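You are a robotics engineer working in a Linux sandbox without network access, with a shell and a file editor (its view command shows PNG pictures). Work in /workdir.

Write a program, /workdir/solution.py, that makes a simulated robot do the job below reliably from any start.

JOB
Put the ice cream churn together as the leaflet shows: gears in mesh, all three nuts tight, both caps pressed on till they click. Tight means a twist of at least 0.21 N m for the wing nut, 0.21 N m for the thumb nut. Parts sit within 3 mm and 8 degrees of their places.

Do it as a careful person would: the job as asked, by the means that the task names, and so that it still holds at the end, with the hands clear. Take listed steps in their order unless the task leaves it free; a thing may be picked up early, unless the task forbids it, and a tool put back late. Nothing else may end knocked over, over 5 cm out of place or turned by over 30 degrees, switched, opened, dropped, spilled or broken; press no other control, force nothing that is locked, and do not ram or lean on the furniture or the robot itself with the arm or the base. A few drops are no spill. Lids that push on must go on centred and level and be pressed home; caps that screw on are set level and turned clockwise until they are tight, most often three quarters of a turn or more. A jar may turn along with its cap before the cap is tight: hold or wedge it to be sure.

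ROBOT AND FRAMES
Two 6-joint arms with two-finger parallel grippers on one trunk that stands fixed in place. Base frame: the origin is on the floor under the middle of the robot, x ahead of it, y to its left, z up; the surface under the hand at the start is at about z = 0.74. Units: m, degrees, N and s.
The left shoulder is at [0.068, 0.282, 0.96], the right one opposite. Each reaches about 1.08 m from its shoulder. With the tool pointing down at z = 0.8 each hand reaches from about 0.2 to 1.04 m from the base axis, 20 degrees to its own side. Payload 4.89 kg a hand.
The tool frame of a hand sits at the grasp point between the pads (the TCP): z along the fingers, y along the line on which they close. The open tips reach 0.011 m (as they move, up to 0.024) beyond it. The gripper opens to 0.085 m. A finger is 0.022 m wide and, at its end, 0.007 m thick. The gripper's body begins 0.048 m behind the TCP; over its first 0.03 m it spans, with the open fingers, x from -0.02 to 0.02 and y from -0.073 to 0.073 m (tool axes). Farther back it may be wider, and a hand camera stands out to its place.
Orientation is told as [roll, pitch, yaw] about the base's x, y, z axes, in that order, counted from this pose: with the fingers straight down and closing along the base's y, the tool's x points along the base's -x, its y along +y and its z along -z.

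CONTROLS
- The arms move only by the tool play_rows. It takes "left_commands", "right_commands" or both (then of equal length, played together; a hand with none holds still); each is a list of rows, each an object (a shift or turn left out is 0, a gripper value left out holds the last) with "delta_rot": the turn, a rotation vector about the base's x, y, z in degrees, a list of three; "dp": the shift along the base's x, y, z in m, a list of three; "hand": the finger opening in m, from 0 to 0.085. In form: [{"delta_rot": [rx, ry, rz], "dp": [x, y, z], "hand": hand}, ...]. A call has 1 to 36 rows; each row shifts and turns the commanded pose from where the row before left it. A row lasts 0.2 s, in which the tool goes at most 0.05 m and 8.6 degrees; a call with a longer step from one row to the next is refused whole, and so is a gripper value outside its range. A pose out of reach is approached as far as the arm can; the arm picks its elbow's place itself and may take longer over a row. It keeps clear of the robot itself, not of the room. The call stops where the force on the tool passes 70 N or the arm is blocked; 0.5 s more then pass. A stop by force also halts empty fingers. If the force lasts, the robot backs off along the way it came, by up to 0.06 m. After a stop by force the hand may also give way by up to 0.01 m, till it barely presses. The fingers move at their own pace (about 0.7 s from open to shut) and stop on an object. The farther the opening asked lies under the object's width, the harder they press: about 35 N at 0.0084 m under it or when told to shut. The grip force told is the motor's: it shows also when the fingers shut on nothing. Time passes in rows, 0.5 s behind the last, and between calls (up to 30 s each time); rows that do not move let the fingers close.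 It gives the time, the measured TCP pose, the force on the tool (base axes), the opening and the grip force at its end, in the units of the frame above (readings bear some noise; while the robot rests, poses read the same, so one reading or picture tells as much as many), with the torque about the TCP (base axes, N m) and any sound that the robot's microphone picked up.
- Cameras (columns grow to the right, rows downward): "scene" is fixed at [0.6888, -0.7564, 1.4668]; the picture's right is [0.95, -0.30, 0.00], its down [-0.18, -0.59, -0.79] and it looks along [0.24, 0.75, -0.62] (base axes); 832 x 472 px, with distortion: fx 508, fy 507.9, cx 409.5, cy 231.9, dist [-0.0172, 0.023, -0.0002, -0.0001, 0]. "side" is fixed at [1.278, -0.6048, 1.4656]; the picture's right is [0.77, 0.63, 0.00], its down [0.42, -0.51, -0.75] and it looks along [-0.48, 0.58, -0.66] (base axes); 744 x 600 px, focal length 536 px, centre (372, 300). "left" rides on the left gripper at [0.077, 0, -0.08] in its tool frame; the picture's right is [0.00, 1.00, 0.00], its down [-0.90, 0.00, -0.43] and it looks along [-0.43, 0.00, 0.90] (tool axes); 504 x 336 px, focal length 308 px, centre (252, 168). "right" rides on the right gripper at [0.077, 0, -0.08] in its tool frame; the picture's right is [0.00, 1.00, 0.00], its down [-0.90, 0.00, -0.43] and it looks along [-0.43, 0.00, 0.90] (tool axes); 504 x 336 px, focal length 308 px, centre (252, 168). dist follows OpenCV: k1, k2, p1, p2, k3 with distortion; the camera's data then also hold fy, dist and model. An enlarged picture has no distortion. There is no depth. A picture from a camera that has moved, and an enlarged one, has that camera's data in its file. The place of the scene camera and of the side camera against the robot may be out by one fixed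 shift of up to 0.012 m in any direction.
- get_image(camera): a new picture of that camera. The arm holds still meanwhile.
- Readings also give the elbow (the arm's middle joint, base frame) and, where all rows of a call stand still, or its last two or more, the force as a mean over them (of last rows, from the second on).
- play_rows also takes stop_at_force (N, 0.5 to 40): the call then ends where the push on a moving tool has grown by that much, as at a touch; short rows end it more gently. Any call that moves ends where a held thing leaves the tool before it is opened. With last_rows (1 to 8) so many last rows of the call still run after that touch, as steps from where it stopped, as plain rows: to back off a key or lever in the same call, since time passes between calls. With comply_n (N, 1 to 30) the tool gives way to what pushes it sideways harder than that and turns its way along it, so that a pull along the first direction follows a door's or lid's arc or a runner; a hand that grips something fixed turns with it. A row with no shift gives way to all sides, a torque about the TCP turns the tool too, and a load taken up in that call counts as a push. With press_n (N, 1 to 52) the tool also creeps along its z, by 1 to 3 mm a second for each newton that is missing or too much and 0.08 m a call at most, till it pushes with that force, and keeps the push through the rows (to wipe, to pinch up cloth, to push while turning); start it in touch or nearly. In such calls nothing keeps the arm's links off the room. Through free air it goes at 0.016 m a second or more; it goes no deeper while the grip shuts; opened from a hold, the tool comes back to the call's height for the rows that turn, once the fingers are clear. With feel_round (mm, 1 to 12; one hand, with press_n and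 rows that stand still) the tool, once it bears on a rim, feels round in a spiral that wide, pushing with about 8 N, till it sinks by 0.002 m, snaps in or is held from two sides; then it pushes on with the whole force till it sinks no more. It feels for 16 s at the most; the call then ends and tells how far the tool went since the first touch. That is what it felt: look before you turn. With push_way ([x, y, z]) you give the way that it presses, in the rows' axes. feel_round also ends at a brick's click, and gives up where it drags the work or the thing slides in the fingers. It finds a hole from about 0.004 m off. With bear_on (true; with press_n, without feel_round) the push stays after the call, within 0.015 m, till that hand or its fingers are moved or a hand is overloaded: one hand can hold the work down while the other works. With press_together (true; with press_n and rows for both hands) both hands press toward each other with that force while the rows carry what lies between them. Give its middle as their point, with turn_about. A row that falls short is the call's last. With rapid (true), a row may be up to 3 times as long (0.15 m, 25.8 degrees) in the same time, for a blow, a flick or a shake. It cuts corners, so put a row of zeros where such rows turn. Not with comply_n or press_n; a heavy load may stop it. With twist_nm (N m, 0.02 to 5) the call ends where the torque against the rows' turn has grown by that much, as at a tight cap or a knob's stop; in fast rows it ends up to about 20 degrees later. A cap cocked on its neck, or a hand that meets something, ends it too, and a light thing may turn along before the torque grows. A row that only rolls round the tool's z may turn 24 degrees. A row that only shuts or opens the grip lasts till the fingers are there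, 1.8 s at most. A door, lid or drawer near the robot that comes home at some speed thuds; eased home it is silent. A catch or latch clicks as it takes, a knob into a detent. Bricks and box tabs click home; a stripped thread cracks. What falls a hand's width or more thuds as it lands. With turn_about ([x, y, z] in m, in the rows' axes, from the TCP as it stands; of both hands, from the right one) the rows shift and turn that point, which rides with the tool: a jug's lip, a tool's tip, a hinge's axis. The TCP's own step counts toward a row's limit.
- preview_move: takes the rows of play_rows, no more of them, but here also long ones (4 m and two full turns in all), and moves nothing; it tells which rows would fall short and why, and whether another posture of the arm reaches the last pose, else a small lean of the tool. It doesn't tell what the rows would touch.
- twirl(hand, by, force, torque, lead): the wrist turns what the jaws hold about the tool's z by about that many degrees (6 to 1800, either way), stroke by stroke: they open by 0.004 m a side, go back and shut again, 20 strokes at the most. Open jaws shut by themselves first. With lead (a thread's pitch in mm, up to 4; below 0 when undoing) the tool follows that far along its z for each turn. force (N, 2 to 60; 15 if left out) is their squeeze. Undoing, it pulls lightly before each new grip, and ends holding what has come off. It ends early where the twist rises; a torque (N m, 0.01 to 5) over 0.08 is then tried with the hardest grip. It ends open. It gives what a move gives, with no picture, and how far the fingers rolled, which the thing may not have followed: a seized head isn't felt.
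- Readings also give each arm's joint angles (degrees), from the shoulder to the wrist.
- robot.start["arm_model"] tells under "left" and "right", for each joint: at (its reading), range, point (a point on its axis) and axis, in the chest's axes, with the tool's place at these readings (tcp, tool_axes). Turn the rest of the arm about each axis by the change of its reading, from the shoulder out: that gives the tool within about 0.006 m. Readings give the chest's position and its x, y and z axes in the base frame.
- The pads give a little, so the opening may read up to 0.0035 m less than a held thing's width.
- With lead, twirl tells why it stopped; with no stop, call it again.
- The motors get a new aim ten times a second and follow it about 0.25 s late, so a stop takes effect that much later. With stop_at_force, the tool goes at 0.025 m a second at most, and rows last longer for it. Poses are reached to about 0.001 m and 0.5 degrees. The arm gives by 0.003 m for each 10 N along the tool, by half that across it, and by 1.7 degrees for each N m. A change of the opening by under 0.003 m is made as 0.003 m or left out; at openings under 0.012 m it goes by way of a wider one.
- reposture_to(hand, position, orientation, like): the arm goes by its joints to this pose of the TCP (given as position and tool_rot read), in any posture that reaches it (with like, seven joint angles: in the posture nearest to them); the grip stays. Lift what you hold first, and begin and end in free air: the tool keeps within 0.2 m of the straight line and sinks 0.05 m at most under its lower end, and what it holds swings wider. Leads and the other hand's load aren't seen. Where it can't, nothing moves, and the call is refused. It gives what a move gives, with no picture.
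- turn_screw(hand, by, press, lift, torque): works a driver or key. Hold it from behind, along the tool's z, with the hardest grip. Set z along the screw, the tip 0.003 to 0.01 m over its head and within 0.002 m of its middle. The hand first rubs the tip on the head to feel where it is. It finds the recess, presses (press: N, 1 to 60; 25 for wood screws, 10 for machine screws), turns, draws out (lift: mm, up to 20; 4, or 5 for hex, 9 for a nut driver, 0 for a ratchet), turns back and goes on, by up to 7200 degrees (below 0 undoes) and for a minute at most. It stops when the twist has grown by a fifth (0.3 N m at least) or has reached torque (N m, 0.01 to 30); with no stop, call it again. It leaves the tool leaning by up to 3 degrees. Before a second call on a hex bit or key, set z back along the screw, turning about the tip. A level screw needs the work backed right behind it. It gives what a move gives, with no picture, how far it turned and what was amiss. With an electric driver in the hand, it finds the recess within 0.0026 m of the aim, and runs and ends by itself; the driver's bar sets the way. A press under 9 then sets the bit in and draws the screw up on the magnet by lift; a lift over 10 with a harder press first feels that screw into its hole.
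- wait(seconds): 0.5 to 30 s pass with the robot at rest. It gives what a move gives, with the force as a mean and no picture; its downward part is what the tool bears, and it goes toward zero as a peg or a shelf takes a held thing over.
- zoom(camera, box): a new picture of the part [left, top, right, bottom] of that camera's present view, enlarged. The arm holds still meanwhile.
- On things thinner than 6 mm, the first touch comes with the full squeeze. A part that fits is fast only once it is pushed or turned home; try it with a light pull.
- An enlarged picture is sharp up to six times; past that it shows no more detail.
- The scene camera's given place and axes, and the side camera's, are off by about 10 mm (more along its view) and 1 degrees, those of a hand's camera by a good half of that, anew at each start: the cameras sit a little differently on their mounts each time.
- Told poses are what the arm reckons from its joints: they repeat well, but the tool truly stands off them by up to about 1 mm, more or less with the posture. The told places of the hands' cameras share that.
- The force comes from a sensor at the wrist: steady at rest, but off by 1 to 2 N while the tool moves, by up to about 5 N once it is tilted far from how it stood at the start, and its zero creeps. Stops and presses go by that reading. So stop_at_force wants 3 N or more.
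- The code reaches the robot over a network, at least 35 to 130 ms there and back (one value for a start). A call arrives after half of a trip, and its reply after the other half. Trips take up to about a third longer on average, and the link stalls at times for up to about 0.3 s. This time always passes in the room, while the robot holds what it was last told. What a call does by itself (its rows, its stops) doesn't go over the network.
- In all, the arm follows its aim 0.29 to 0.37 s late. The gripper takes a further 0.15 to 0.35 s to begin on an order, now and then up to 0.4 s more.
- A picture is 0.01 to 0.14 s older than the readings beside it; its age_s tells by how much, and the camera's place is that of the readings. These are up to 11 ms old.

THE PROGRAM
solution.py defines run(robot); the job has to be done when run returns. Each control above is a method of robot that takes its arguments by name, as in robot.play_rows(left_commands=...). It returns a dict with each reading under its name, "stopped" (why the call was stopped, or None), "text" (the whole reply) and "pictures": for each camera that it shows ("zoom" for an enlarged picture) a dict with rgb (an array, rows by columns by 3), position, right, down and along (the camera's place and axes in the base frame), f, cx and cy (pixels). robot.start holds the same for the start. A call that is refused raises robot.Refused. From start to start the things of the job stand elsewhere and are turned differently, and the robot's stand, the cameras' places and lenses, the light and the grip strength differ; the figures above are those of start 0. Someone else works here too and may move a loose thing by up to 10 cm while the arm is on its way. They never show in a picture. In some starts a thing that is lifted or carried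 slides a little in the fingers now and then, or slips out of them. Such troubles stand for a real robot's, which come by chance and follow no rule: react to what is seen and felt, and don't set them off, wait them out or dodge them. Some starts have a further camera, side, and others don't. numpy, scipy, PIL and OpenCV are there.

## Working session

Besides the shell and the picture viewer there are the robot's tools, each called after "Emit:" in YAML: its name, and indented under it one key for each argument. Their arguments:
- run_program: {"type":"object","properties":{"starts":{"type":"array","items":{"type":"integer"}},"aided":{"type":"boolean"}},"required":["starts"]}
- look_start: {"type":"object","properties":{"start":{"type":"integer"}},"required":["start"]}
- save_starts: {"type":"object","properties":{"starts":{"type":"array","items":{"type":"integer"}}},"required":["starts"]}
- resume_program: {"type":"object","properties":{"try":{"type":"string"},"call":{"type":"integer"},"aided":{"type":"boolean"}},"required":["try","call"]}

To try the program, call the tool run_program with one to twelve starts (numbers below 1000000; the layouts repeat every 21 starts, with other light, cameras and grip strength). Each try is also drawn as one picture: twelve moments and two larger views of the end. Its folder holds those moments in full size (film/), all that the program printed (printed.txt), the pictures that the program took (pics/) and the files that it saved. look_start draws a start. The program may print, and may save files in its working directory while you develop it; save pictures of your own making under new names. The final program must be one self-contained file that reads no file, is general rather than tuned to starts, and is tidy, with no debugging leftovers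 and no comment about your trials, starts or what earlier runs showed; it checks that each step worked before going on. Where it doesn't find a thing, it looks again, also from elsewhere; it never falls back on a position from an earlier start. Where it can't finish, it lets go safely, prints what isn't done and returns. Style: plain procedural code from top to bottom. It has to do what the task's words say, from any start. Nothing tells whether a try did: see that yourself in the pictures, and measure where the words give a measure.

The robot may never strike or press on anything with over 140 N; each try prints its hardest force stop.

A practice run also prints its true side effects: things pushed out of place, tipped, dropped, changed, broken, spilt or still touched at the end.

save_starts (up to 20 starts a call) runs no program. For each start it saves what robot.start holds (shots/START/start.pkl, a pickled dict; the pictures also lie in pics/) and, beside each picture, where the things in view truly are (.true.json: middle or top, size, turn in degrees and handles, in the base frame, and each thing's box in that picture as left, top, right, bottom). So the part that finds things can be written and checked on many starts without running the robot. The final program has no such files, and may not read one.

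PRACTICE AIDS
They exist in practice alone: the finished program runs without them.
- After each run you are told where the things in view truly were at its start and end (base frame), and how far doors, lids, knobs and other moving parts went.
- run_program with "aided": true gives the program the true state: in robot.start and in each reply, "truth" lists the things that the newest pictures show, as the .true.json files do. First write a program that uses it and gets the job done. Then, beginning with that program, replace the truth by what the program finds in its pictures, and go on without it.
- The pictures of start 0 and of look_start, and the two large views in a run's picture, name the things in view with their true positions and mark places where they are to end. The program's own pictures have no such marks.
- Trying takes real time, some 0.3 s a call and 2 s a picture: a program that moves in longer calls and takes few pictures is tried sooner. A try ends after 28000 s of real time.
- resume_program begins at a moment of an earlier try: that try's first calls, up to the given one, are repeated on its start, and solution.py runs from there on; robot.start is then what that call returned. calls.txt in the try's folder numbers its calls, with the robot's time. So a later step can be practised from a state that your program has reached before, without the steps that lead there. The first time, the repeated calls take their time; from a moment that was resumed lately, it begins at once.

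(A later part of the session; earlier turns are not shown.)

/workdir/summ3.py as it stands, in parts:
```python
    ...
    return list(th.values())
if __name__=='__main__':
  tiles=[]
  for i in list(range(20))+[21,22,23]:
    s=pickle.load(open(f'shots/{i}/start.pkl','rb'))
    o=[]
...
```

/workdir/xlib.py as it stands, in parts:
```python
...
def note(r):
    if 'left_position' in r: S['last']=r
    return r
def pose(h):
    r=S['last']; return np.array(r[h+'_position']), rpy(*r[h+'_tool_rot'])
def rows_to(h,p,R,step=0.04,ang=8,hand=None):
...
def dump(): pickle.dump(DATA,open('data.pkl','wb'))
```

View /workdir/v/a.png

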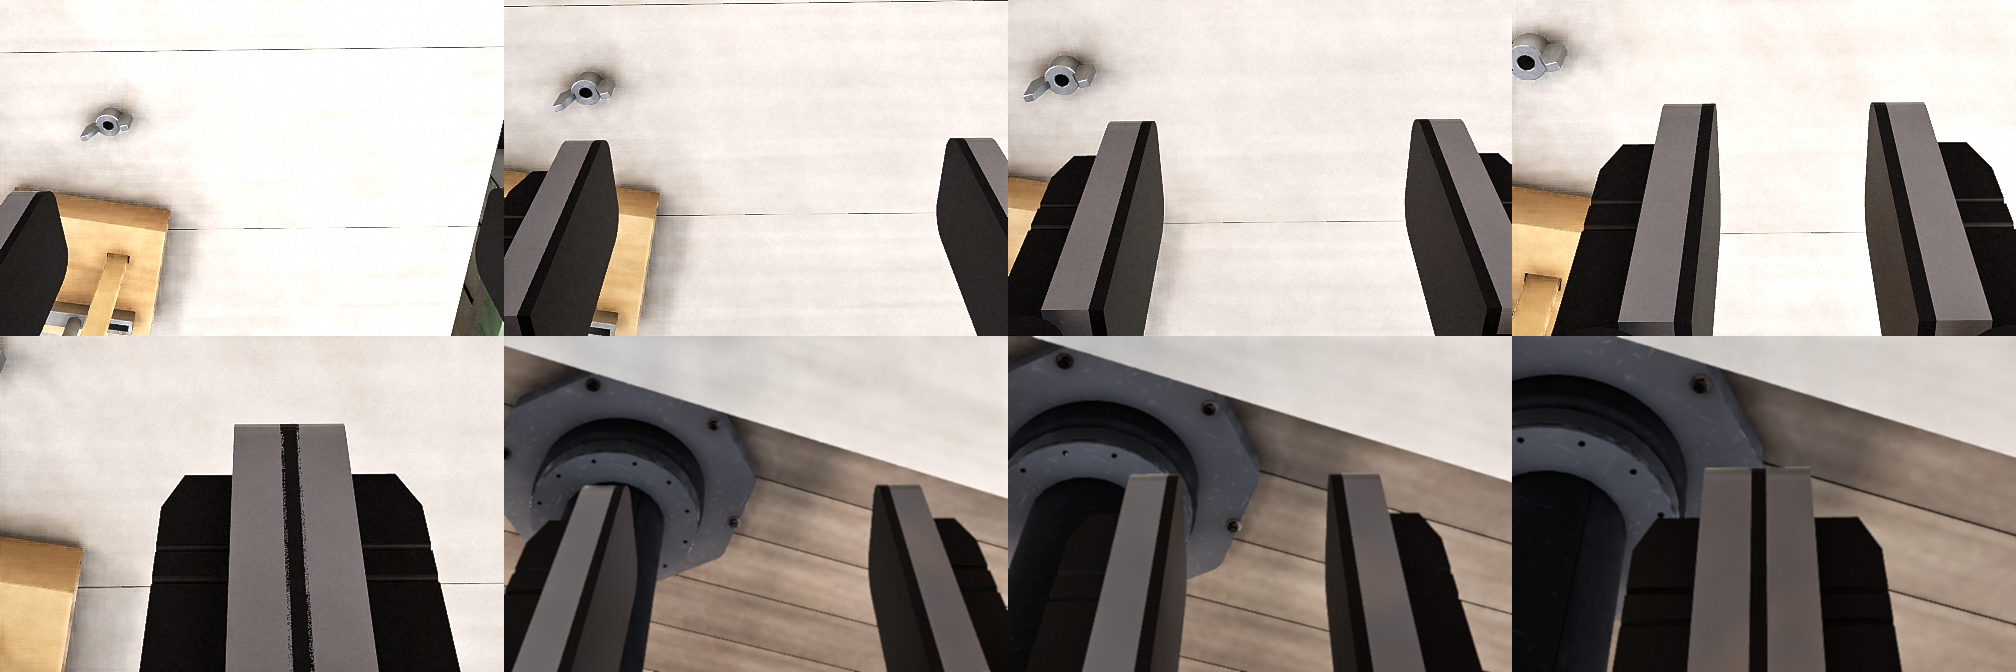

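```bash
mkdir -p /workdir/src && cd /workdir && cat > src/10_geometry.py <<'E'
import cv2
import numpy as np
from scipy.spatial.transform import Rotation

MM = 0.001
UP = np.array([0.0, 0.0, 1.0])


# ---------------------------------------------------------------- poses (4 x 4 matrices, base frame)

def frame(position=(0, 0, 0), turn=(0, 0, 0)):
    """A pose from a position and a rotation vector in degrees."""
    pose = np.eye(4)
    pose[:3, :3] = Rotation.from_rotvec(np.array(turn, float), degrees=True).as_matrix()
    pose[:3, 3] = position
    return pose


def upright(x, y, z, yaw=0.0):
    return frame((x, y, z), (0, 0, yaw))


def inverse(pose):
    return np.linalg.inv(pose)


def apply(pose, points):
    return np.asarray(points, float) @ pose[:3, :3].T + pose[:3, 3]


def shifted(pose, shift):
    return frame(shift) @ pose


def turned(pose, turn, about=None):
    """The pose turned by a rotation vector in base axes, about a point (its own origin if left out)."""
    about = pose[:3, 3] if about is None else np.asarray(about, float)
    return frame(about) @ frame(turn=turn) @ frame(-about) @ pose


def turn_between(first, second):
    return Rotation.from_matrix(second[:3, :3] @ first[:3, :3].T).as_rotvec(degrees=True)


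def yaw_of(pose):
    return np.degrees(np.arctan2(pose[1, 0], pose[0, 0]))


def lean_of(pose):
    return np.degrees(np.arccos(np.clip(pose[2, 2], -1, 1)))


def wrap(angle, period=360.0):
    return (angle + period / 2) % period - period / 2


def heading(angle):
    return np.array([np.cos(np.radians(angle)), np.sin(np.radians(angle)), 0.0])


def bearing(vector):
    return np.degrees(np.arctan2(vector[1], vector[0]))


def gap(first, second):
    """The level distance between two points."""
    return float(np.hypot(first[0] - second[0], first[1] - second[1]))


# ---------------------------------------------------------------- shapes (given in mm, z up from the foot)
# A shape is a list of items: edges that show in a picture, round walls that show as
# silhouettes, and solids that hide what lies behind them.

def ring(radius, z, x=0.0, y=0.0, count=48):
    angle = (np.arange(count) + 0.5) * 2 * np.pi / count
    cos, sin, zero = np.cos(angle), np.sin(angle), np.zeros(count)
    points = np.stack([x + radius * cos, y + radius * sin, z + zero], 1)
    return [("edge", points * MM, np.stack([-sin, cos, zero], 1))]


def line(start, end, count=8):
    start, end = np.array(start, float), np.array(end, float)
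    share = (np.arange(count)[:, None] + 1.0) / (count + 1)
    along = (end - start) / np.linalg.norm(end - start)
    return [("edge", (start + share * (end - start)) * MM, np.tile(along, (count, 1)))]


def rectangle(length, width, z, x=0.0, y=0.0, counts=(8, 8)):
    corners = [(x + a * length / 2, y + b * width / 2, z) for a, b in ((1, 1), (-1, 1), (-1, -1), (1, -1))]
    return [item for i in range(4) for item in line(corners[i], corners[(i + 1) % 4], counts[i % 2])]


def wall(radius, low, high, x=0.0, y=0.0, count=8, top_radius=None):
    radii = np.linspace(radius, top_radius or radius, count + 2)[1:-1]
    heights = np.linspace(low, high, count + 2)[1:-1]
    return [("wall", np.array([x, y]) * MM, radii * MM, heights * MM)]


def round_solid(radius, low, high, x=0.0, y=0.0, bore=0.0):
    return [("round", np.array([x, y, radius, bore, low, high]) * MM)]


def box_solid(length, width, low, high, x=0.0, y=0.0):
    return [("box", np.array([x - length / 2, y - width / 2, low]) * MM,
             np.array([x + length / 2, y + width / 2, high]) * MM)]


def cylinder(radius, low, high, x=0.0, y=0.0, count=48):
    return (ring(radius, high, x, y, count) + wall(radius, low, high, x, y, count // 6)
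            + round_solid(radius, low, high, x, y))


def block(length, width, low, high, x=0.0, y=0.0, counts=(8, 8)):
    return rectangle(length, width, high, x, y, counts) + box_solid(length, width, low, high, x, y)


def teeth(count, root, tip, z, root_width, tip_width):
    """The flanks and gaps of a gear's top face; one tooth points along x."""
    items = []
    for i in range(count):
        place = frame(turn=(0, 0, 360.0 * i / count))
        for side in (1, -1):
            items += line(*apply(place, [(root, side * root_width / 2, z), (tip, side * tip_width / 2, z)]), 3)
    return items


def hidden(shape, points, eye):
    """Which points (shape's frame) the shape's solids hide from the eye."""
    ray = eye - points
    ray[np.abs(ray) < 1e-9] = 1e-9
    result = np.zeros(len(points), bool)
    slack = 0.3 * MM
    for item in shape:
        if item[0] == "box":
            a, b = (item[1] + slack - points) / ray, (item[2] - slack - points) / ray
            result |= np.maximum(np.minimum(a, b).max(1), 0) < np.minimum(np.maximum(a, b).min(1), 1)
        elif item[0] == "round":
            x, y, radius, bore, low, high = item[1]
            a, b = (low + slack - points[:, 2]) / ray[:, 2], (high - slack - points[:, 2]) / ray[:, 2]
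            first, last = np.maximum(np.minimum(a, b), 0), np.minimum(np.maximum(a, b), 1)
            offset, level = points[:, :2] - (x, y), ray[:, :2]
            nearest = np.clip(-(offset * level).sum(1) / (level ** 2).sum(1), first, last)
            reach = [np.linalg.norm(offset + share[:, None] * level, axis=1) for share in (nearest, first, last)]
            outside_bore = np.maximum(reach[1], reach[2]) > bore + slack if bore else True
            result |= (first < last) & (reach[0] < radius - slack) & outside_bore
    return result


def outline(shape, eye):
    """Points and tangents of the shape's edges and silhouettes, for an eye in the shape's frame."""
    points, tangents = [], []
    for item in shape:
        if item[0] == "edge":
            points.append(item[1])
            tangents.append(item[2])
        elif item[0] == "wall":
            _, centre, radii, heights = item
            to_eye = eye[:2] - centre
            slope = (radii[-1] - radii[0]) / (heights[-1] - heights[0])
            at_eye = radii[0] + slope * (eye[2] - heights[0])
            spread = np.arccos(np.clip(at_eye / np.linalg.norm(to_eye), -1, 1))
            for angle in np.arctan2(to_eye[1], to_eye[0]) + np.array([spread, -spread]):
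                out = np.array([np.cos(angle), np.sin(angle)])
                points.append(np.column_stack([centre + radii[:, None] * out, heights]))
                tangents.append(np.tile([*(slope * out), 1.0], (len(radii), 1)))
    return np.vstack(points), np.vstack(tangents)
E
cat > src/30_fit.py <<'E'


# ---------------------------------------------------------------- fitting shapes to pictures

def project(view, points, camera=None):
    local = apply(inverse(view["camera"] if camera is None else camera), points)
    return view["centre"] + view["f"] * local[..., :2] / np.maximum(local[..., 2:], 1e-3)


def inside(view, pixels, margin=3):
    height, width = view["image"].shape[:2]
    return ((pixels[..., 0] >= margin) & (pixels[..., 0] < width - 1 - margin)
            & (pixels[..., 1] >= margin) & (pixels[..., 1] < height - 1 - margin))


def sample(image, pixels):
    pixels = pixels.astype(np.float32)
    return cv2.remap(image, pixels[..., 0], pixels[..., 1], cv2.INTER_LINEAR, borderMode=cv2.BORDER_REPLICATE)


def make_view(picture, correction=np.eye(4)):
    told = np.eye(4)
    told[:3, :3] = Rotation.from_matrix(np.column_stack([picture[k] for k in ("right", "down", "along")])).as_matrix()
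    told[:3, 3] = picture["position"]
    image = np.log(picture["rgb"].astype(np.float32) + 40.0)
    return {"told": told, "camera": told @ correction, "f": picture["f"], "rgb": picture["rgb"],
            "centre": np.array([picture["cx"], picture["cy"]]) - 0.5,
            "image": cv2.GaussianBlur(image, (0, 0), 0.8), "screens": []}


def visible_edges(view, shape, pose, camera=None):
    """The shape's outline points that the view shows: points (shape's frame), pixels, normals, mask."""
    camera = view["camera"] if camera is None else camera
    eye = apply(inverse(pose), camera[:3, 3])
    points, tangents = outline(shape, eye)
    pixels = project(view, apply(pose, points), camera)
    along = project(view, apply(pose, points + tangents * 1e-4), camera) - pixels
    normals = along[:, ::-1] * (1, -1) / (np.linalg.norm(along, axis=1, keepdims=True) + 1e-12)
    shown = inside(view, pixels) & ~hidden(shape, points, eye)
    for other, place in view["screens"]:
        into = inverse(place)
        shown &= ~hidden(other, apply(into @ pose, points), apply(into, camera[:3, 3]))
    return points, pixels, normals, shown


def nearest_edges(view, pixels, normals, spread):
    """For each point the offset (pixels, along its normal) and strength of the best edge close by."""
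    steps = np.arange(-np.ceil(2.5 * spread) - 1, np.ceil(2.5 * spread) + 1.25, 0.5)
    across = pixels[:, None] + steps[None, :, None] * normals[:, None]
    tangents = normals[:, None, ::-1] * (1, -1)
    profile = sum(sample(view["image"], across + k * tangents) for k in (-1.5, 0, 1.5)) / 3
    slope = np.linalg.norm(profile[:, 2:] - profile[:, :-2], axis=2)
    before, here, after = slope[:, :-2], slope[:, 1:-1], slope[:, 2:]
    merit = np.sqrt(here) * np.exp(-0.5 * (steps[2:-2] / spread) ** 2) * (here >= before) * (here > after)
    best = (np.arange(len(pixels)), merit.argmax(1))
    bend = np.minimum(before[best] - 2 * here[best] + after[best], -1e-6)
    offset = steps[2:-2][best[1]] + 0.5 * np.clip(0.5 * (before[best] - after[best]) / bend, -1, 1)
    return offset, here[best] * (merit[best] > 0)


def adjust(layout, loose, spreads=(4, 3, 2, 1.5, 1.2, 1.2)):
    """Find the values for which layout(values), a list of (view, shape, pose, camera), matches the pictures.

    loose gives how far from zero each value may be expected to lie. Returns the values and
    the share of the outline that found an edge."""
    loose = np.array(loose, float)
    values, support = np.zeros(len(loose)), 0.0
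    for spread in spreads:
        aims = []
        for view, shape, pose, camera in layout(values):
            points, pixels, normals, shown = visible_edges(view, shape, pose, camera)
            offset, strength = nearest_edges(view, pixels, normals, spread)
            aims.append((points[shown], normals[shown], (pixels + offset[:, None] * normals)[shown], strength[shown]))
        strength = np.concatenate([aim[3] for aim in aims])
        if len(strength) < 12:
            return values, 0.0

        def misfit(trial):
            return np.concatenate([((project(view, apply(pose, points), camera) - pixels) * normals).sum(1)
                                   for (view, _, pose, camera), (points, normals, pixels, _) in zip(layout(trial), aims)])

        error = misfit(values)
        slopes = np.column_stack([(misfit(values + step * 1e-3) - error) * 1e3 for step in np.diag(loose)])
        trust, step = strength ** 2 / (strength ** 2 + 0.03 ** 2), np.zeros(len(loose))
        for _ in range(5):
            weight = trust / (1 + ((error + slopes @ step) / (0.5 * spread)) ** 2) / 4
            step = -np.linalg.solve((slopes.T * weight) @ slopes + np.eye(len(loose)),
                                    (slopes.T * weight) @ error + values / loose)
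        values = values + step * loose
        support = float(np.mean(trust * (np.abs(error + slopes @ step) < 1.2)))
    return values, support
E
cat > dev.py <<'E'
import glob,pickle,sys,time
for _f in ('src/10_geometry.py','src/20_shapes.py','src/30_fit.py'):
    try: exec(open(_f).read())
    except FileNotFoundError: pass
np.set_printoptions(suppress=True,linewidth=160,precision=3)
def toolpose(d):
    T=np.eye(4); T[:3,:3]=Rotation.from_euler('xyz',d['rot'],degrees=True).as_matrix()@np.diag([-1.,1,-1]); T[:3,3]=d['pos']; return T
def draw(view,items,sc=1,camera=None):
    im=cv2.resize(view['rgb'][:,:,::-1].copy(),None,fx=sc,fy=sc,interpolation=cv2.INTER_CUBIC)
    for shape,pose in items:
        _,px,n,sh=visible_edges(view,shape,pose,camera)
        for p in px[sh]:
            cv2.circle(im,tuple((((p+.5)*sc-.5)*16).astype(int)),14,(255,0,255),-1,cv2.LINE_AA,4)
    return im
def sheet(ims,cols,name='v/a.png'):
    h=max(i.shape[0] for i in ims); w=max(i.shape[1] for i in ims); rows=(len(ims)+cols-1)//cols
    M=np.zeros((rows*h,cols*w,3),np.uint8)
    for k,i in enumerate(ims):
        r,c=divmod(k,cols); M[r*h:r*h+i.shape[0],c*w:c*w+i.shape[1]]=i
    cv2.imwrite(name,M)
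E
cat > cal0.py <<'E'
from dev import *
D=pickle.load(open('geo0.pkl','rb'))
def FR(t=10,top=42): return rectangle(252,40,t,counts=(40,10))+box_solid(252,40,0,t)+ring(3.5,t,110,0,16)+ring(3.5,t,-110,0,16)+ring(5.5,t,0,0,24)+wall(5,t,top-1,50,0)+round_solid(5,t,top,50,0)+ring(5,top-1,50,0,24)
MOUNT=np.eye(4); MOUNT[:3,:3]=Rotation.from_matrix(np.column_stack([[0,1,0],[-.9034,0,-.4289],[-.4289,0,.9034]])).as_matrix(); MOUNT[:3,3]=[.077,0,-.08]
for h in ('left','right'):
    for d in [d for d in D if d['hand']==h][::3]:
        T=toolpose(d); v=make_view(d['pic']); C=T@MOUNT
        print(h,d['pos'],d['rot'],(v['told'][:3,3]-C[:3,3])*1e3,turn_between(C,v['told']))
ims=[]
for d in D:
    if d['tag']=='frame' and d['hand']=='left':
        ims.append(draw(make_view(d['pic']),[(FR(),upright(.72,.021,.74,-92))]))
sheet(ims[:8],4)
E
python3 cal0.py
```

```text
left [0.6999, 0.0216, 0.9701] [0.2, -0.1, -25.1] [0.474 0.93  0.835] [-0.047  0.007  0.056]
left [0.7002, 0.022, 0.9698] [-0.2, 0.2, 153.5] [0.365 1.082 0.932] [0.035 0.126 0.051]
left [0.67, 0.0908, 0.8495] [-0.2, 0.0, -0.2] [0.399 0.952 1.3  ] [ 0.024 -0.005  0.022]
left [0.7001, 0.0204, 1.0501] [0.1, 0.0, 0.0] [0.2  0.94 1.  ] [-0.028 -0.002  0.029]
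left [0.6989, 0.5505, 0.9497] [0.1, 0.0, 0.0] [0.6  0.74 1.2 ] [-0.006 -0.028  0.027]
left [0.6989, 0.5506, 0.9497] [0.1, 0.0, 0.0] [0.6  0.64 1.2 ] [-0.009 -0.028  0.026]
left [0.6989, 0.5505, 0.9497] [0.1, 0.0, 0.0] [0.6  0.74 1.2 ] [-0.006 -0.028  0.027]
left [0.6345, 0.188, 0.9145] [0.0, -34.8, 24.7] [0.423 1.    1.253] [0.036 0.    0.077]
left [0.7685, 0.3434, 0.9558] [0.2, 0.1, -0.1] [0.261 0.745 0.966] [-0.023 -0.049  0.067]
left [0.5917, 0.3441, 0.8937] [-0.2, -50.1, 0.0] [0.264 1.021 1.056] [-0.034  0.01  -0.   ]
left [0.6881, 0.5436, 1.0281] [0.2, -35.1, -25.1] [0.323 1.016 0.724] [-0.069 -0.043 -0.011]
left [0.7414, 0.3173, 1.0743] [0.2, -35.2, 24.8] [0.462 0.788 1.114] [-0.019 -0.041  0.03 ]
left [0.8664, 0.2677, 1.1204] [-0.1, 0.1, 0.1] [0.56  0.795 1.366] [-0.031 -0.013  0.069]
left [0.5721, 0.2672, 1.0147] [0.4, -49.9, -0.4] [0.391 0.885 1.27 ] [-0.026 -0.071 -0.009]
left [0.7416, 0.189, 1.0609] [0.5, -35.3, -45.2] [0.149 0.899 1.207] [-0.102 -0.008  0.002]
right [0.6998, 0.0209, 0.9701] [0.0, 0.0, 24.7] [0.555 1.476 0.5  ] [ 0.035 -0.055  0.027]
right [0.7, 0.021, 0.9702] [0.0, 0.1, -160.0] [0.475 1.212 0.366] [-0.009  0.149  0.064]
right [0.6981, 0.0249, 0.9692] [0.7, 0.2, -159.5] [0.081 1.017 0.438] [-0.01   0.14   0.056]
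right [0.6973, 0.0261, 0.969] [0.7, 0.2, -159.5] [0.481 1.317 0.338] [-0.014  0.14   0.056]
right [0.6964, 0.0265, 0.9689] [1.4, 0.3, -159.4] [0.404 1.126 0.722] [-0.026  0.175 -0.029]
right [0.6965, 0.0265, 0.9689] [1.4, 0.3, -159.4] [0.304 1.126 0.722] [-0.026  0.175 -0.029]
right [0.6964, 0.0265, 0.9689] [1.4, 0.3, -159.4] [0.404 1.126 0.722] [-0.024  0.177 -0.029]
right [0.6087, -0.2107, 0.9104] [-0.3, -35.2, 25.2] [0.335 1.045 0.415] [ 0.043 -0.038  0.064]
right [0.7856, -0.3119, 0.9529] [-0.1, -0.2, -0.1] [0.678 1.025 0.569] [0.003 0.023 0.051]
right [0.6096, -0.3121, 0.8919] [0.0, -49.9, 0.0] [0.591 1.3   0.369] [-0.047 -0.018 -0.046]
right [0.74, -0.1943, 0.9294] [-0.1, -35.0, -24.5] [0.492 0.888 1.033] [-0.016  0.01   0.01 ]
right [0.7928, -0.3264, 0.9085] [0.2, -35.0, 24.7] [0.575 1.185 0.634] [ 0.034 -0.06   0.045]
right [0.9076, -0.3225, 0.9637] [0.2, 0.0, -0.2] [0.401 0.91  0.7  ] [-0.024 -0.051  0.049]
right [0.7303, -0.3229, 0.9027] [0.0, -50.3, -0.2] [0.536 1.213 0.642] [-0.021 -0.021  0.057]
right [0.8568, -0.2015, 0.9299] [0.2, -34.9, -25.2] [0.375 1.175 0.743] [-0.075  0.011 -0.052]
right [0.8213, -0.2038, 0.9102] [0.1, -35.1, 24.9] [0.407 1.219 0.724] [ 0.003 -0.023 -0.044]
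```

View /workdir/v/a.png

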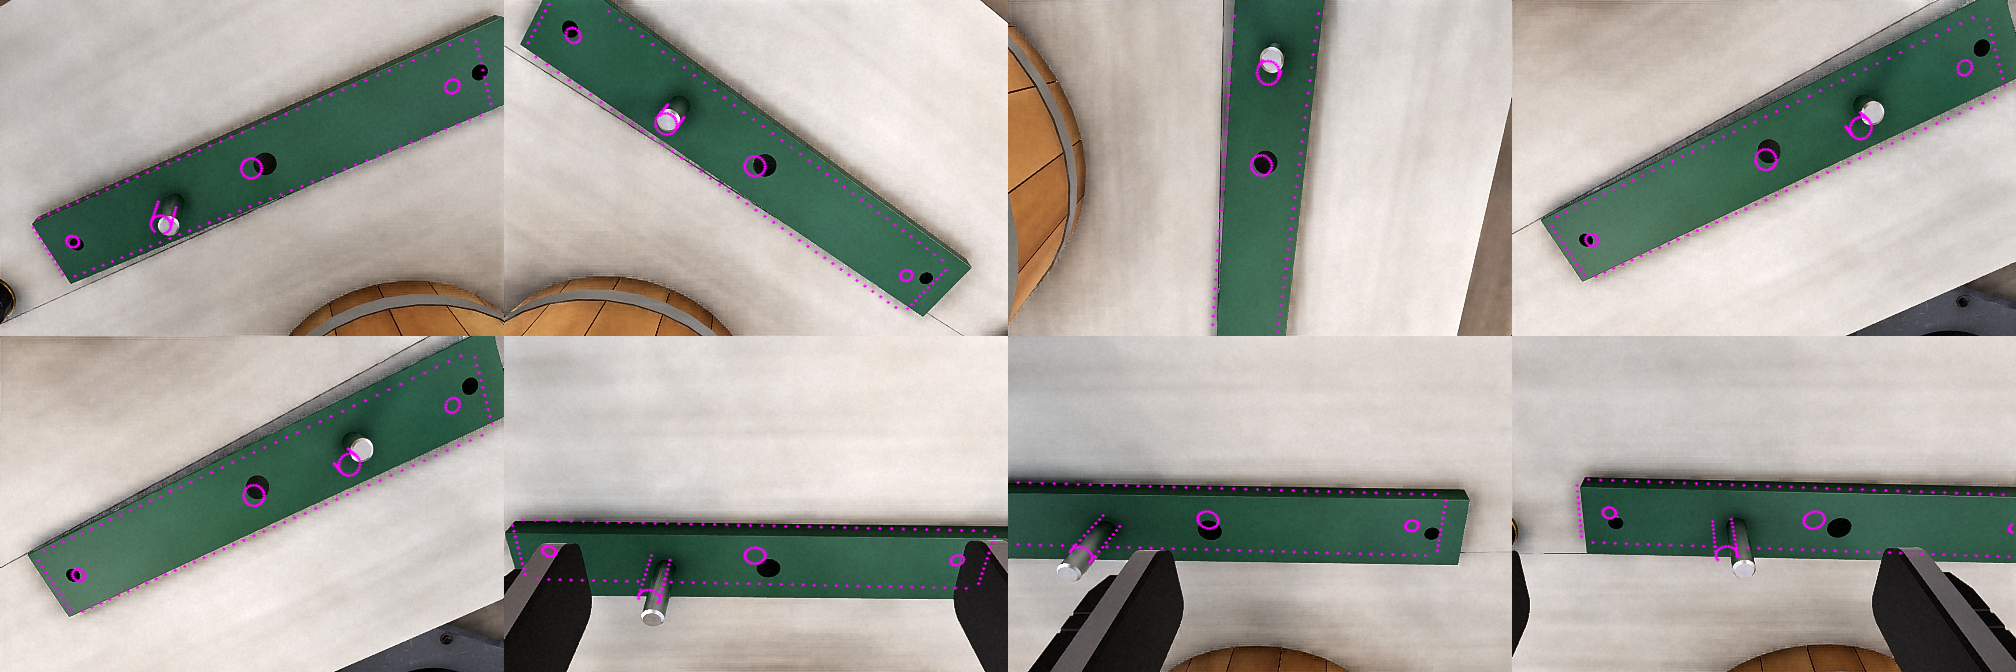

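```bash
cd /workdir && cat >> src/30_fit.py <<'E'


def edge_maps(view, reach):
    """How clearly an edge with each of eight normals passes within reach (pixels) of each pixel."""
    maps = view.setdefault("maps", {})
    if reach not in maps:
        across, down = (cv2.Sobel(view["image"], cv2.CV_32F, *order, scale=0.125) for order in ((1, 0), (0, 1)))
        angles = np.arange(8, dtype=np.float32) * np.float32(np.pi / 8)
        slopes = [np.linalg.norm(across * np.cos(a) + down * np.sin(a), axis=2) for a in angles]
        layers = []
        for i in range(8):
            pure = np.maximum(slopes[i] - 1.5 * slopes[(i + 4) % 8], 0)
            clear = pure ** 2 / (pure ** 2 + 0.03 ** 2)
            if reach > 1:
                clear = cv2.dilate(clear, np.ones((2 * (reach // 2) + 1,) * 2, np.uint8))
            layers.append(cv2.GaussianBlur(clear, (0, 0), 0.5 * reach))
        maps[reach] = np.stack(layers)
    return maps[reach]


def scan(view, shape, pose, shifts, reach):
    """For each shift of the pose, the sum of edge evidence along the outline and the number of points in view."""
    points, _, normals, shown = visible_edges(dict(view, margin=-1e4), shape, pose)
    into = inverse(view["camera"])
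    local = (apply(into @ pose, points[shown])[None] + (shifts @ into[:3, :3].T)[:, None]).astype(np.float32)
    pixels = np.rint(view["centre"] + view["f"] * local[..., :2] / np.maximum(local[..., 2:], 1e-3)).astype(np.int32)
    within = inside(view, pixels)
    pixels *= within[..., None]
    layer = np.rint(np.arctan2(normals[shown, 1], normals[shown, 0]) * 8 / np.pi).astype(int) % 8
    return (edge_maps(view, reach)[layer, pixels[..., 1], pixels[..., 0]] * within).sum(1), within.sum(1)


def span(half, step):
    count = int(np.ceil(half / step - 1e-9))
    return np.arange(-count, count + 1) * step


def search(views, shape, pose, half, yaw_half=0.0, rises=(0.0,), reach=3):
    """The level shift (and yaw, and rise) of the pose at which the shape lies best on the pictures' edges."""
    pixel = min(np.linalg.norm(view["camera"][:3, 3] - pose[:3, 3]) / view["f"] for view in views)
    step = max(reach * pixel, half / 20)
    reach = int(round(step / pixel))
    extent = np.linalg.norm(outline(shape, np.ones(3))[0][:, :2], axis=1).max()
    shifts = np.stack(np.meshgrid(span(half, step), span(half, step), rises), -1).reshape(-1, 3)
    best = (-1.0, pose)
    for yaw in span(yaw_half, min(np.degrees(1.2 * step / extent), 6.0)):
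        trial = turned(pose, (0, 0, yaw))
        total, count = np.sum([scan(view, shape, trial, shifts, reach) for view in views], 0)
        score = total / np.maximum(count, 0.8 * count.max() + 1)
        if score.max() > best[0]:
            best = (float(score.max()), shifted(trial, shifts[score.argmax()]))
    return best[1], best[0]


def nudged(pose, values, about=None):
    """The pose moved by [x, y, z, and a rotation vector in degrees], in base axes."""
    return shifted(turned(pose, values[3:6], about), values[:3])


def refine(views, shape, pose, loose, about=None, spreads=(4, 3, 2, 1.5, 1.2, 1.2)):
    """The pose settled on the pictures' edges; loose holds the six allowances of nudged()."""
    free = np.eye(6)[np.array(loose) > 0]

    def layout(values):
        trial = nudged(pose, values @ free, about)
        return [(view, shape, trial, view["camera"]) for view in views]

    values, support = adjust(layout, free @ loose, spreads)
    return nudged(pose, values @ free, about), support
E
sed -i 's/def inside(view, pixels, margin=3):/def inside(view, pixels):\n    margin = view.get("margin", 3)/' src/30_fit.py
cat > cal0.py <<'E'
from dev import *
from scipy.optimize import least_squares
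D=pickle.load(open('geo0.pkl','rb'))
def FR(t=10,L=252,W=40,hx=110,r1=3.5,r0=5.5,px=50,pr=5,top=41): return rectangle(L,W,t,counts=(40,10))+box_solid(L,W,0,t)+ring(r1,t,hx,0,16)+ring(r1,t,-hx,0,16)+ring(r0,t,0,0,24)+wall(pr,t,top,px,0)+round_solid(pr,t,top,px,0)+ring(pr,top,px,0,24)
MOUNT=np.eye(4); MOUNT[:3,:3]=Rotation.from_matrix(np.column_stack([[0,1,0],[-.9034,0,-.4289],[-.4289,0,.9034]])).as_matrix(); MOUNT[:3,3]=[.077,0,-.08]
if __name__=='__main__':
  for i in range(8):
    s=pickle.load(open(f'shots/{i}/start.pkl','rb'))
    print(i,[((make_view(s['pictures'][h])['told']-toolpose(dict(pos=s[h+'_position'],rot=s[h+'_tool_rot']))@MOUNT)[:3,3]*1e3).round(1) for h in ('left','right')])
  XS={}
  for h in ('left','right'):
   for mode in ('cam','tool'):
    ds=[d for d in D if d['tag']=='frame' and d['hand']==h]
    if h=='right': ds=ds[:5]
    V=[make_view(d['pic']) for d in ds]
    if mode=='tool':
        for v,d in zip(V,ds): v['told']=v['camera']=toolpose(d)@MOUNT
    P0=upright(.72,.021,.74,-92); obs=[]
    key=np.array([[110,0,10],[-110,0,10],[0,0,10],[0,20,10],[0,-20,10]])*MM
    for v in V:
        p,s=search([v],FR(),P0,0.016,3,rises=span(.016,.004))
        p,s2=refine([v],FR(),p,[.005,.005,.005,1,1,2]); obs.append(project(v,apply(p,key)))
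    def res(x):
        X=frame(x[:3],x[3:6]); P=nudged(P0,[x[6],x[7],0,0,0,x[8]])
        return np.concatenate([(project(v,apply(P,key),v['told']@X)-o).ravel() for v,o in zip(V,obs)])
    x=least_squares(res,np.zeros(9),loss='soft_l1',x_scale=[.001]*3+[.1]*3+[.001,.001,.1]).x
    print(h,mode,'init',x[:3]*1e3,x[3:6],np.abs(res(x)).mean())
    d0=np.array([10,252,40,110,3.5,5.5,50,5,41.])
    def layout(y):
        X=frame(x[:3]+y[:3],x[3:6]+y[3:6]); P=nudged(P0,[x[6]+y[6],x[7]+y[7],y[9],0,0,x[8]+y[8]]); sh=FR(*d0)
        return [(v,sh,P,v['told']@X) for v in V]
    y,sup=adjust(layout,[.003]*3+[.5]*3+[.003,.003,1,.002])
    print('  X',(x[:3]+y[:3])*1e3,x[3:6]+y[3:6],'P',layout(y)[0][2][:3,3],yaw_of(layout(y)[0][2]),sup)
    for v,sh,P,c in layout(y):
        v['camera']=c; p,s=refine([v],sh,P,[.002,.002,0,0,0,1]); print('     ',(p-P)[:2,3]*1e3,round(yaw_of(p)-yaw_of(P),2),round(s,2),end=';')
    print()
    if mode=='cam':
        XS[h]=frame(x[:3]+y[:3],x[3:6]+y[3:6])
        if h=='left': sheet([draw(v,[(sh,P)],2) for v,sh,P,c in layout(y)][3:7],2)
  pickle.dump(XS,open('X0.pkl','wb'))
E
time python3 cal0.py
```

```text
0 [array([0.2, 0.6, 1. ]), array([0.6, 1.3, 0.7])]
1 [array([ 0.9, -0.1,  0.5]), array([ 1. , -0.2,  0.5])]
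2 [array([1.3, 0. , 0.7]), array([1.4, 0.1, 0.6])]
3 [array([-0.3,  0.9,  0.9]), array([-0.4,  0.4,  0.2])]
4 [array([-3. , -0.5, -0.2]), array([-0.8, -0.3,  0.6])]
5 [array([-0.8,  0.3,  0.8]), array([-0.6,  0.7,  0.6])]
6 [array([-0.3,  0.5,  1.1]), array([-0.4,  0.6,  0.4])]
7 [array([0.5, 0.9, 1.2]), array([0.8, 0.9, 0.4])]
left cam init [-2.408 -0.796 18.617] [-0.085 -0.494  0.566] 0.3082203852294272
  X [-2.346 -0.728 17.873] [-0.154 -0.525  0.602] P [0.721 0.023 0.741] -91.76722019585326 0.8991860747337341
      [ 0.083 -0.12 ] 0.0 0.96;      [-0.048  0.271] -0.06 0.88;      [-0.018 -0.377] -0.04 0.93;      [0.102 0.207] -0.02 0.89;      [-0.106 -0.03 ] -0.04 0.93;      [-0.073 -0.419] 0.08 0.75;      [0.03  0.037] 0.03 0.92;      [-0.069  0.343] 0.1 0.87;      [ 0.024 -0.009] 0.02 0.95;      [-0.07  -0.062] 0.01 0.92;
left tool init [-2.257  0.661 17.979] [ 0.03  -0.537  0.595] 0.309765177053433
  X [-2.343  0.368 17.675] [-0.056 -0.538  0.613] P [0.721 0.022 0.74 ] -91.82834383167518 0.9023570418357849
      [ 0.004 -0.125] -0.03 0.94;      [0.143 0.125] -0.04 0.9;      [-0.213 -0.252] -0.0 0.93;      [0.012 0.119] -0.04 0.89;      [0.136 0.075] -0.05 0.93;      [ 0.095 -0.345] 0.08 0.75;      [ 0.018 -0.151] 0.1 0.92;      [-0.166  0.375] 0.14 0.86;      [0.005 0.083] 0.04 0.94;      [-0.023  0.02 ] 0.02 0.92;
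right cam init [-4.491 -2.484 13.258] [ 0.904  1.595 -2.307] 0.2070666731738214
  X [-4.474 -2.76  13.248] [ 0.847  1.602 -2.317] P [0.72  0.023 0.74 ] -88.82281851681451 0.8909655809402466
      [0.056 0.029] 0.02 0.87;      [-0.172 -0.134] 0.06 0.96;      [0.081 0.022] -0.07 0.9;      [-0.018 -0.032] 0.02 0.9;      [-0.031  0.025] 0.02 0.88;
right tool init [ 4.496 -0.848 13.102] [ 1.043 -1.405  4.416] 0.2509267160671152
  X [ 4.887 -1.431 12.944] [ 0.916 -1.463  4.363] P [0.72  0.019 0.74 ] -96.21703631050416 0.8883424997329712
      [-0.015 -0.051] 0.05 0.9;      [-0.095 -0.007] 0.09 0.96;      [0.063 0.179] -0.04 0.87;      [ 0.064 -0.189] 0.0 0.87;      [-0.059  0.124] 0.01 0.88;
real	0m14.018s
user	0m13.156s
sys	0m0.407s
```

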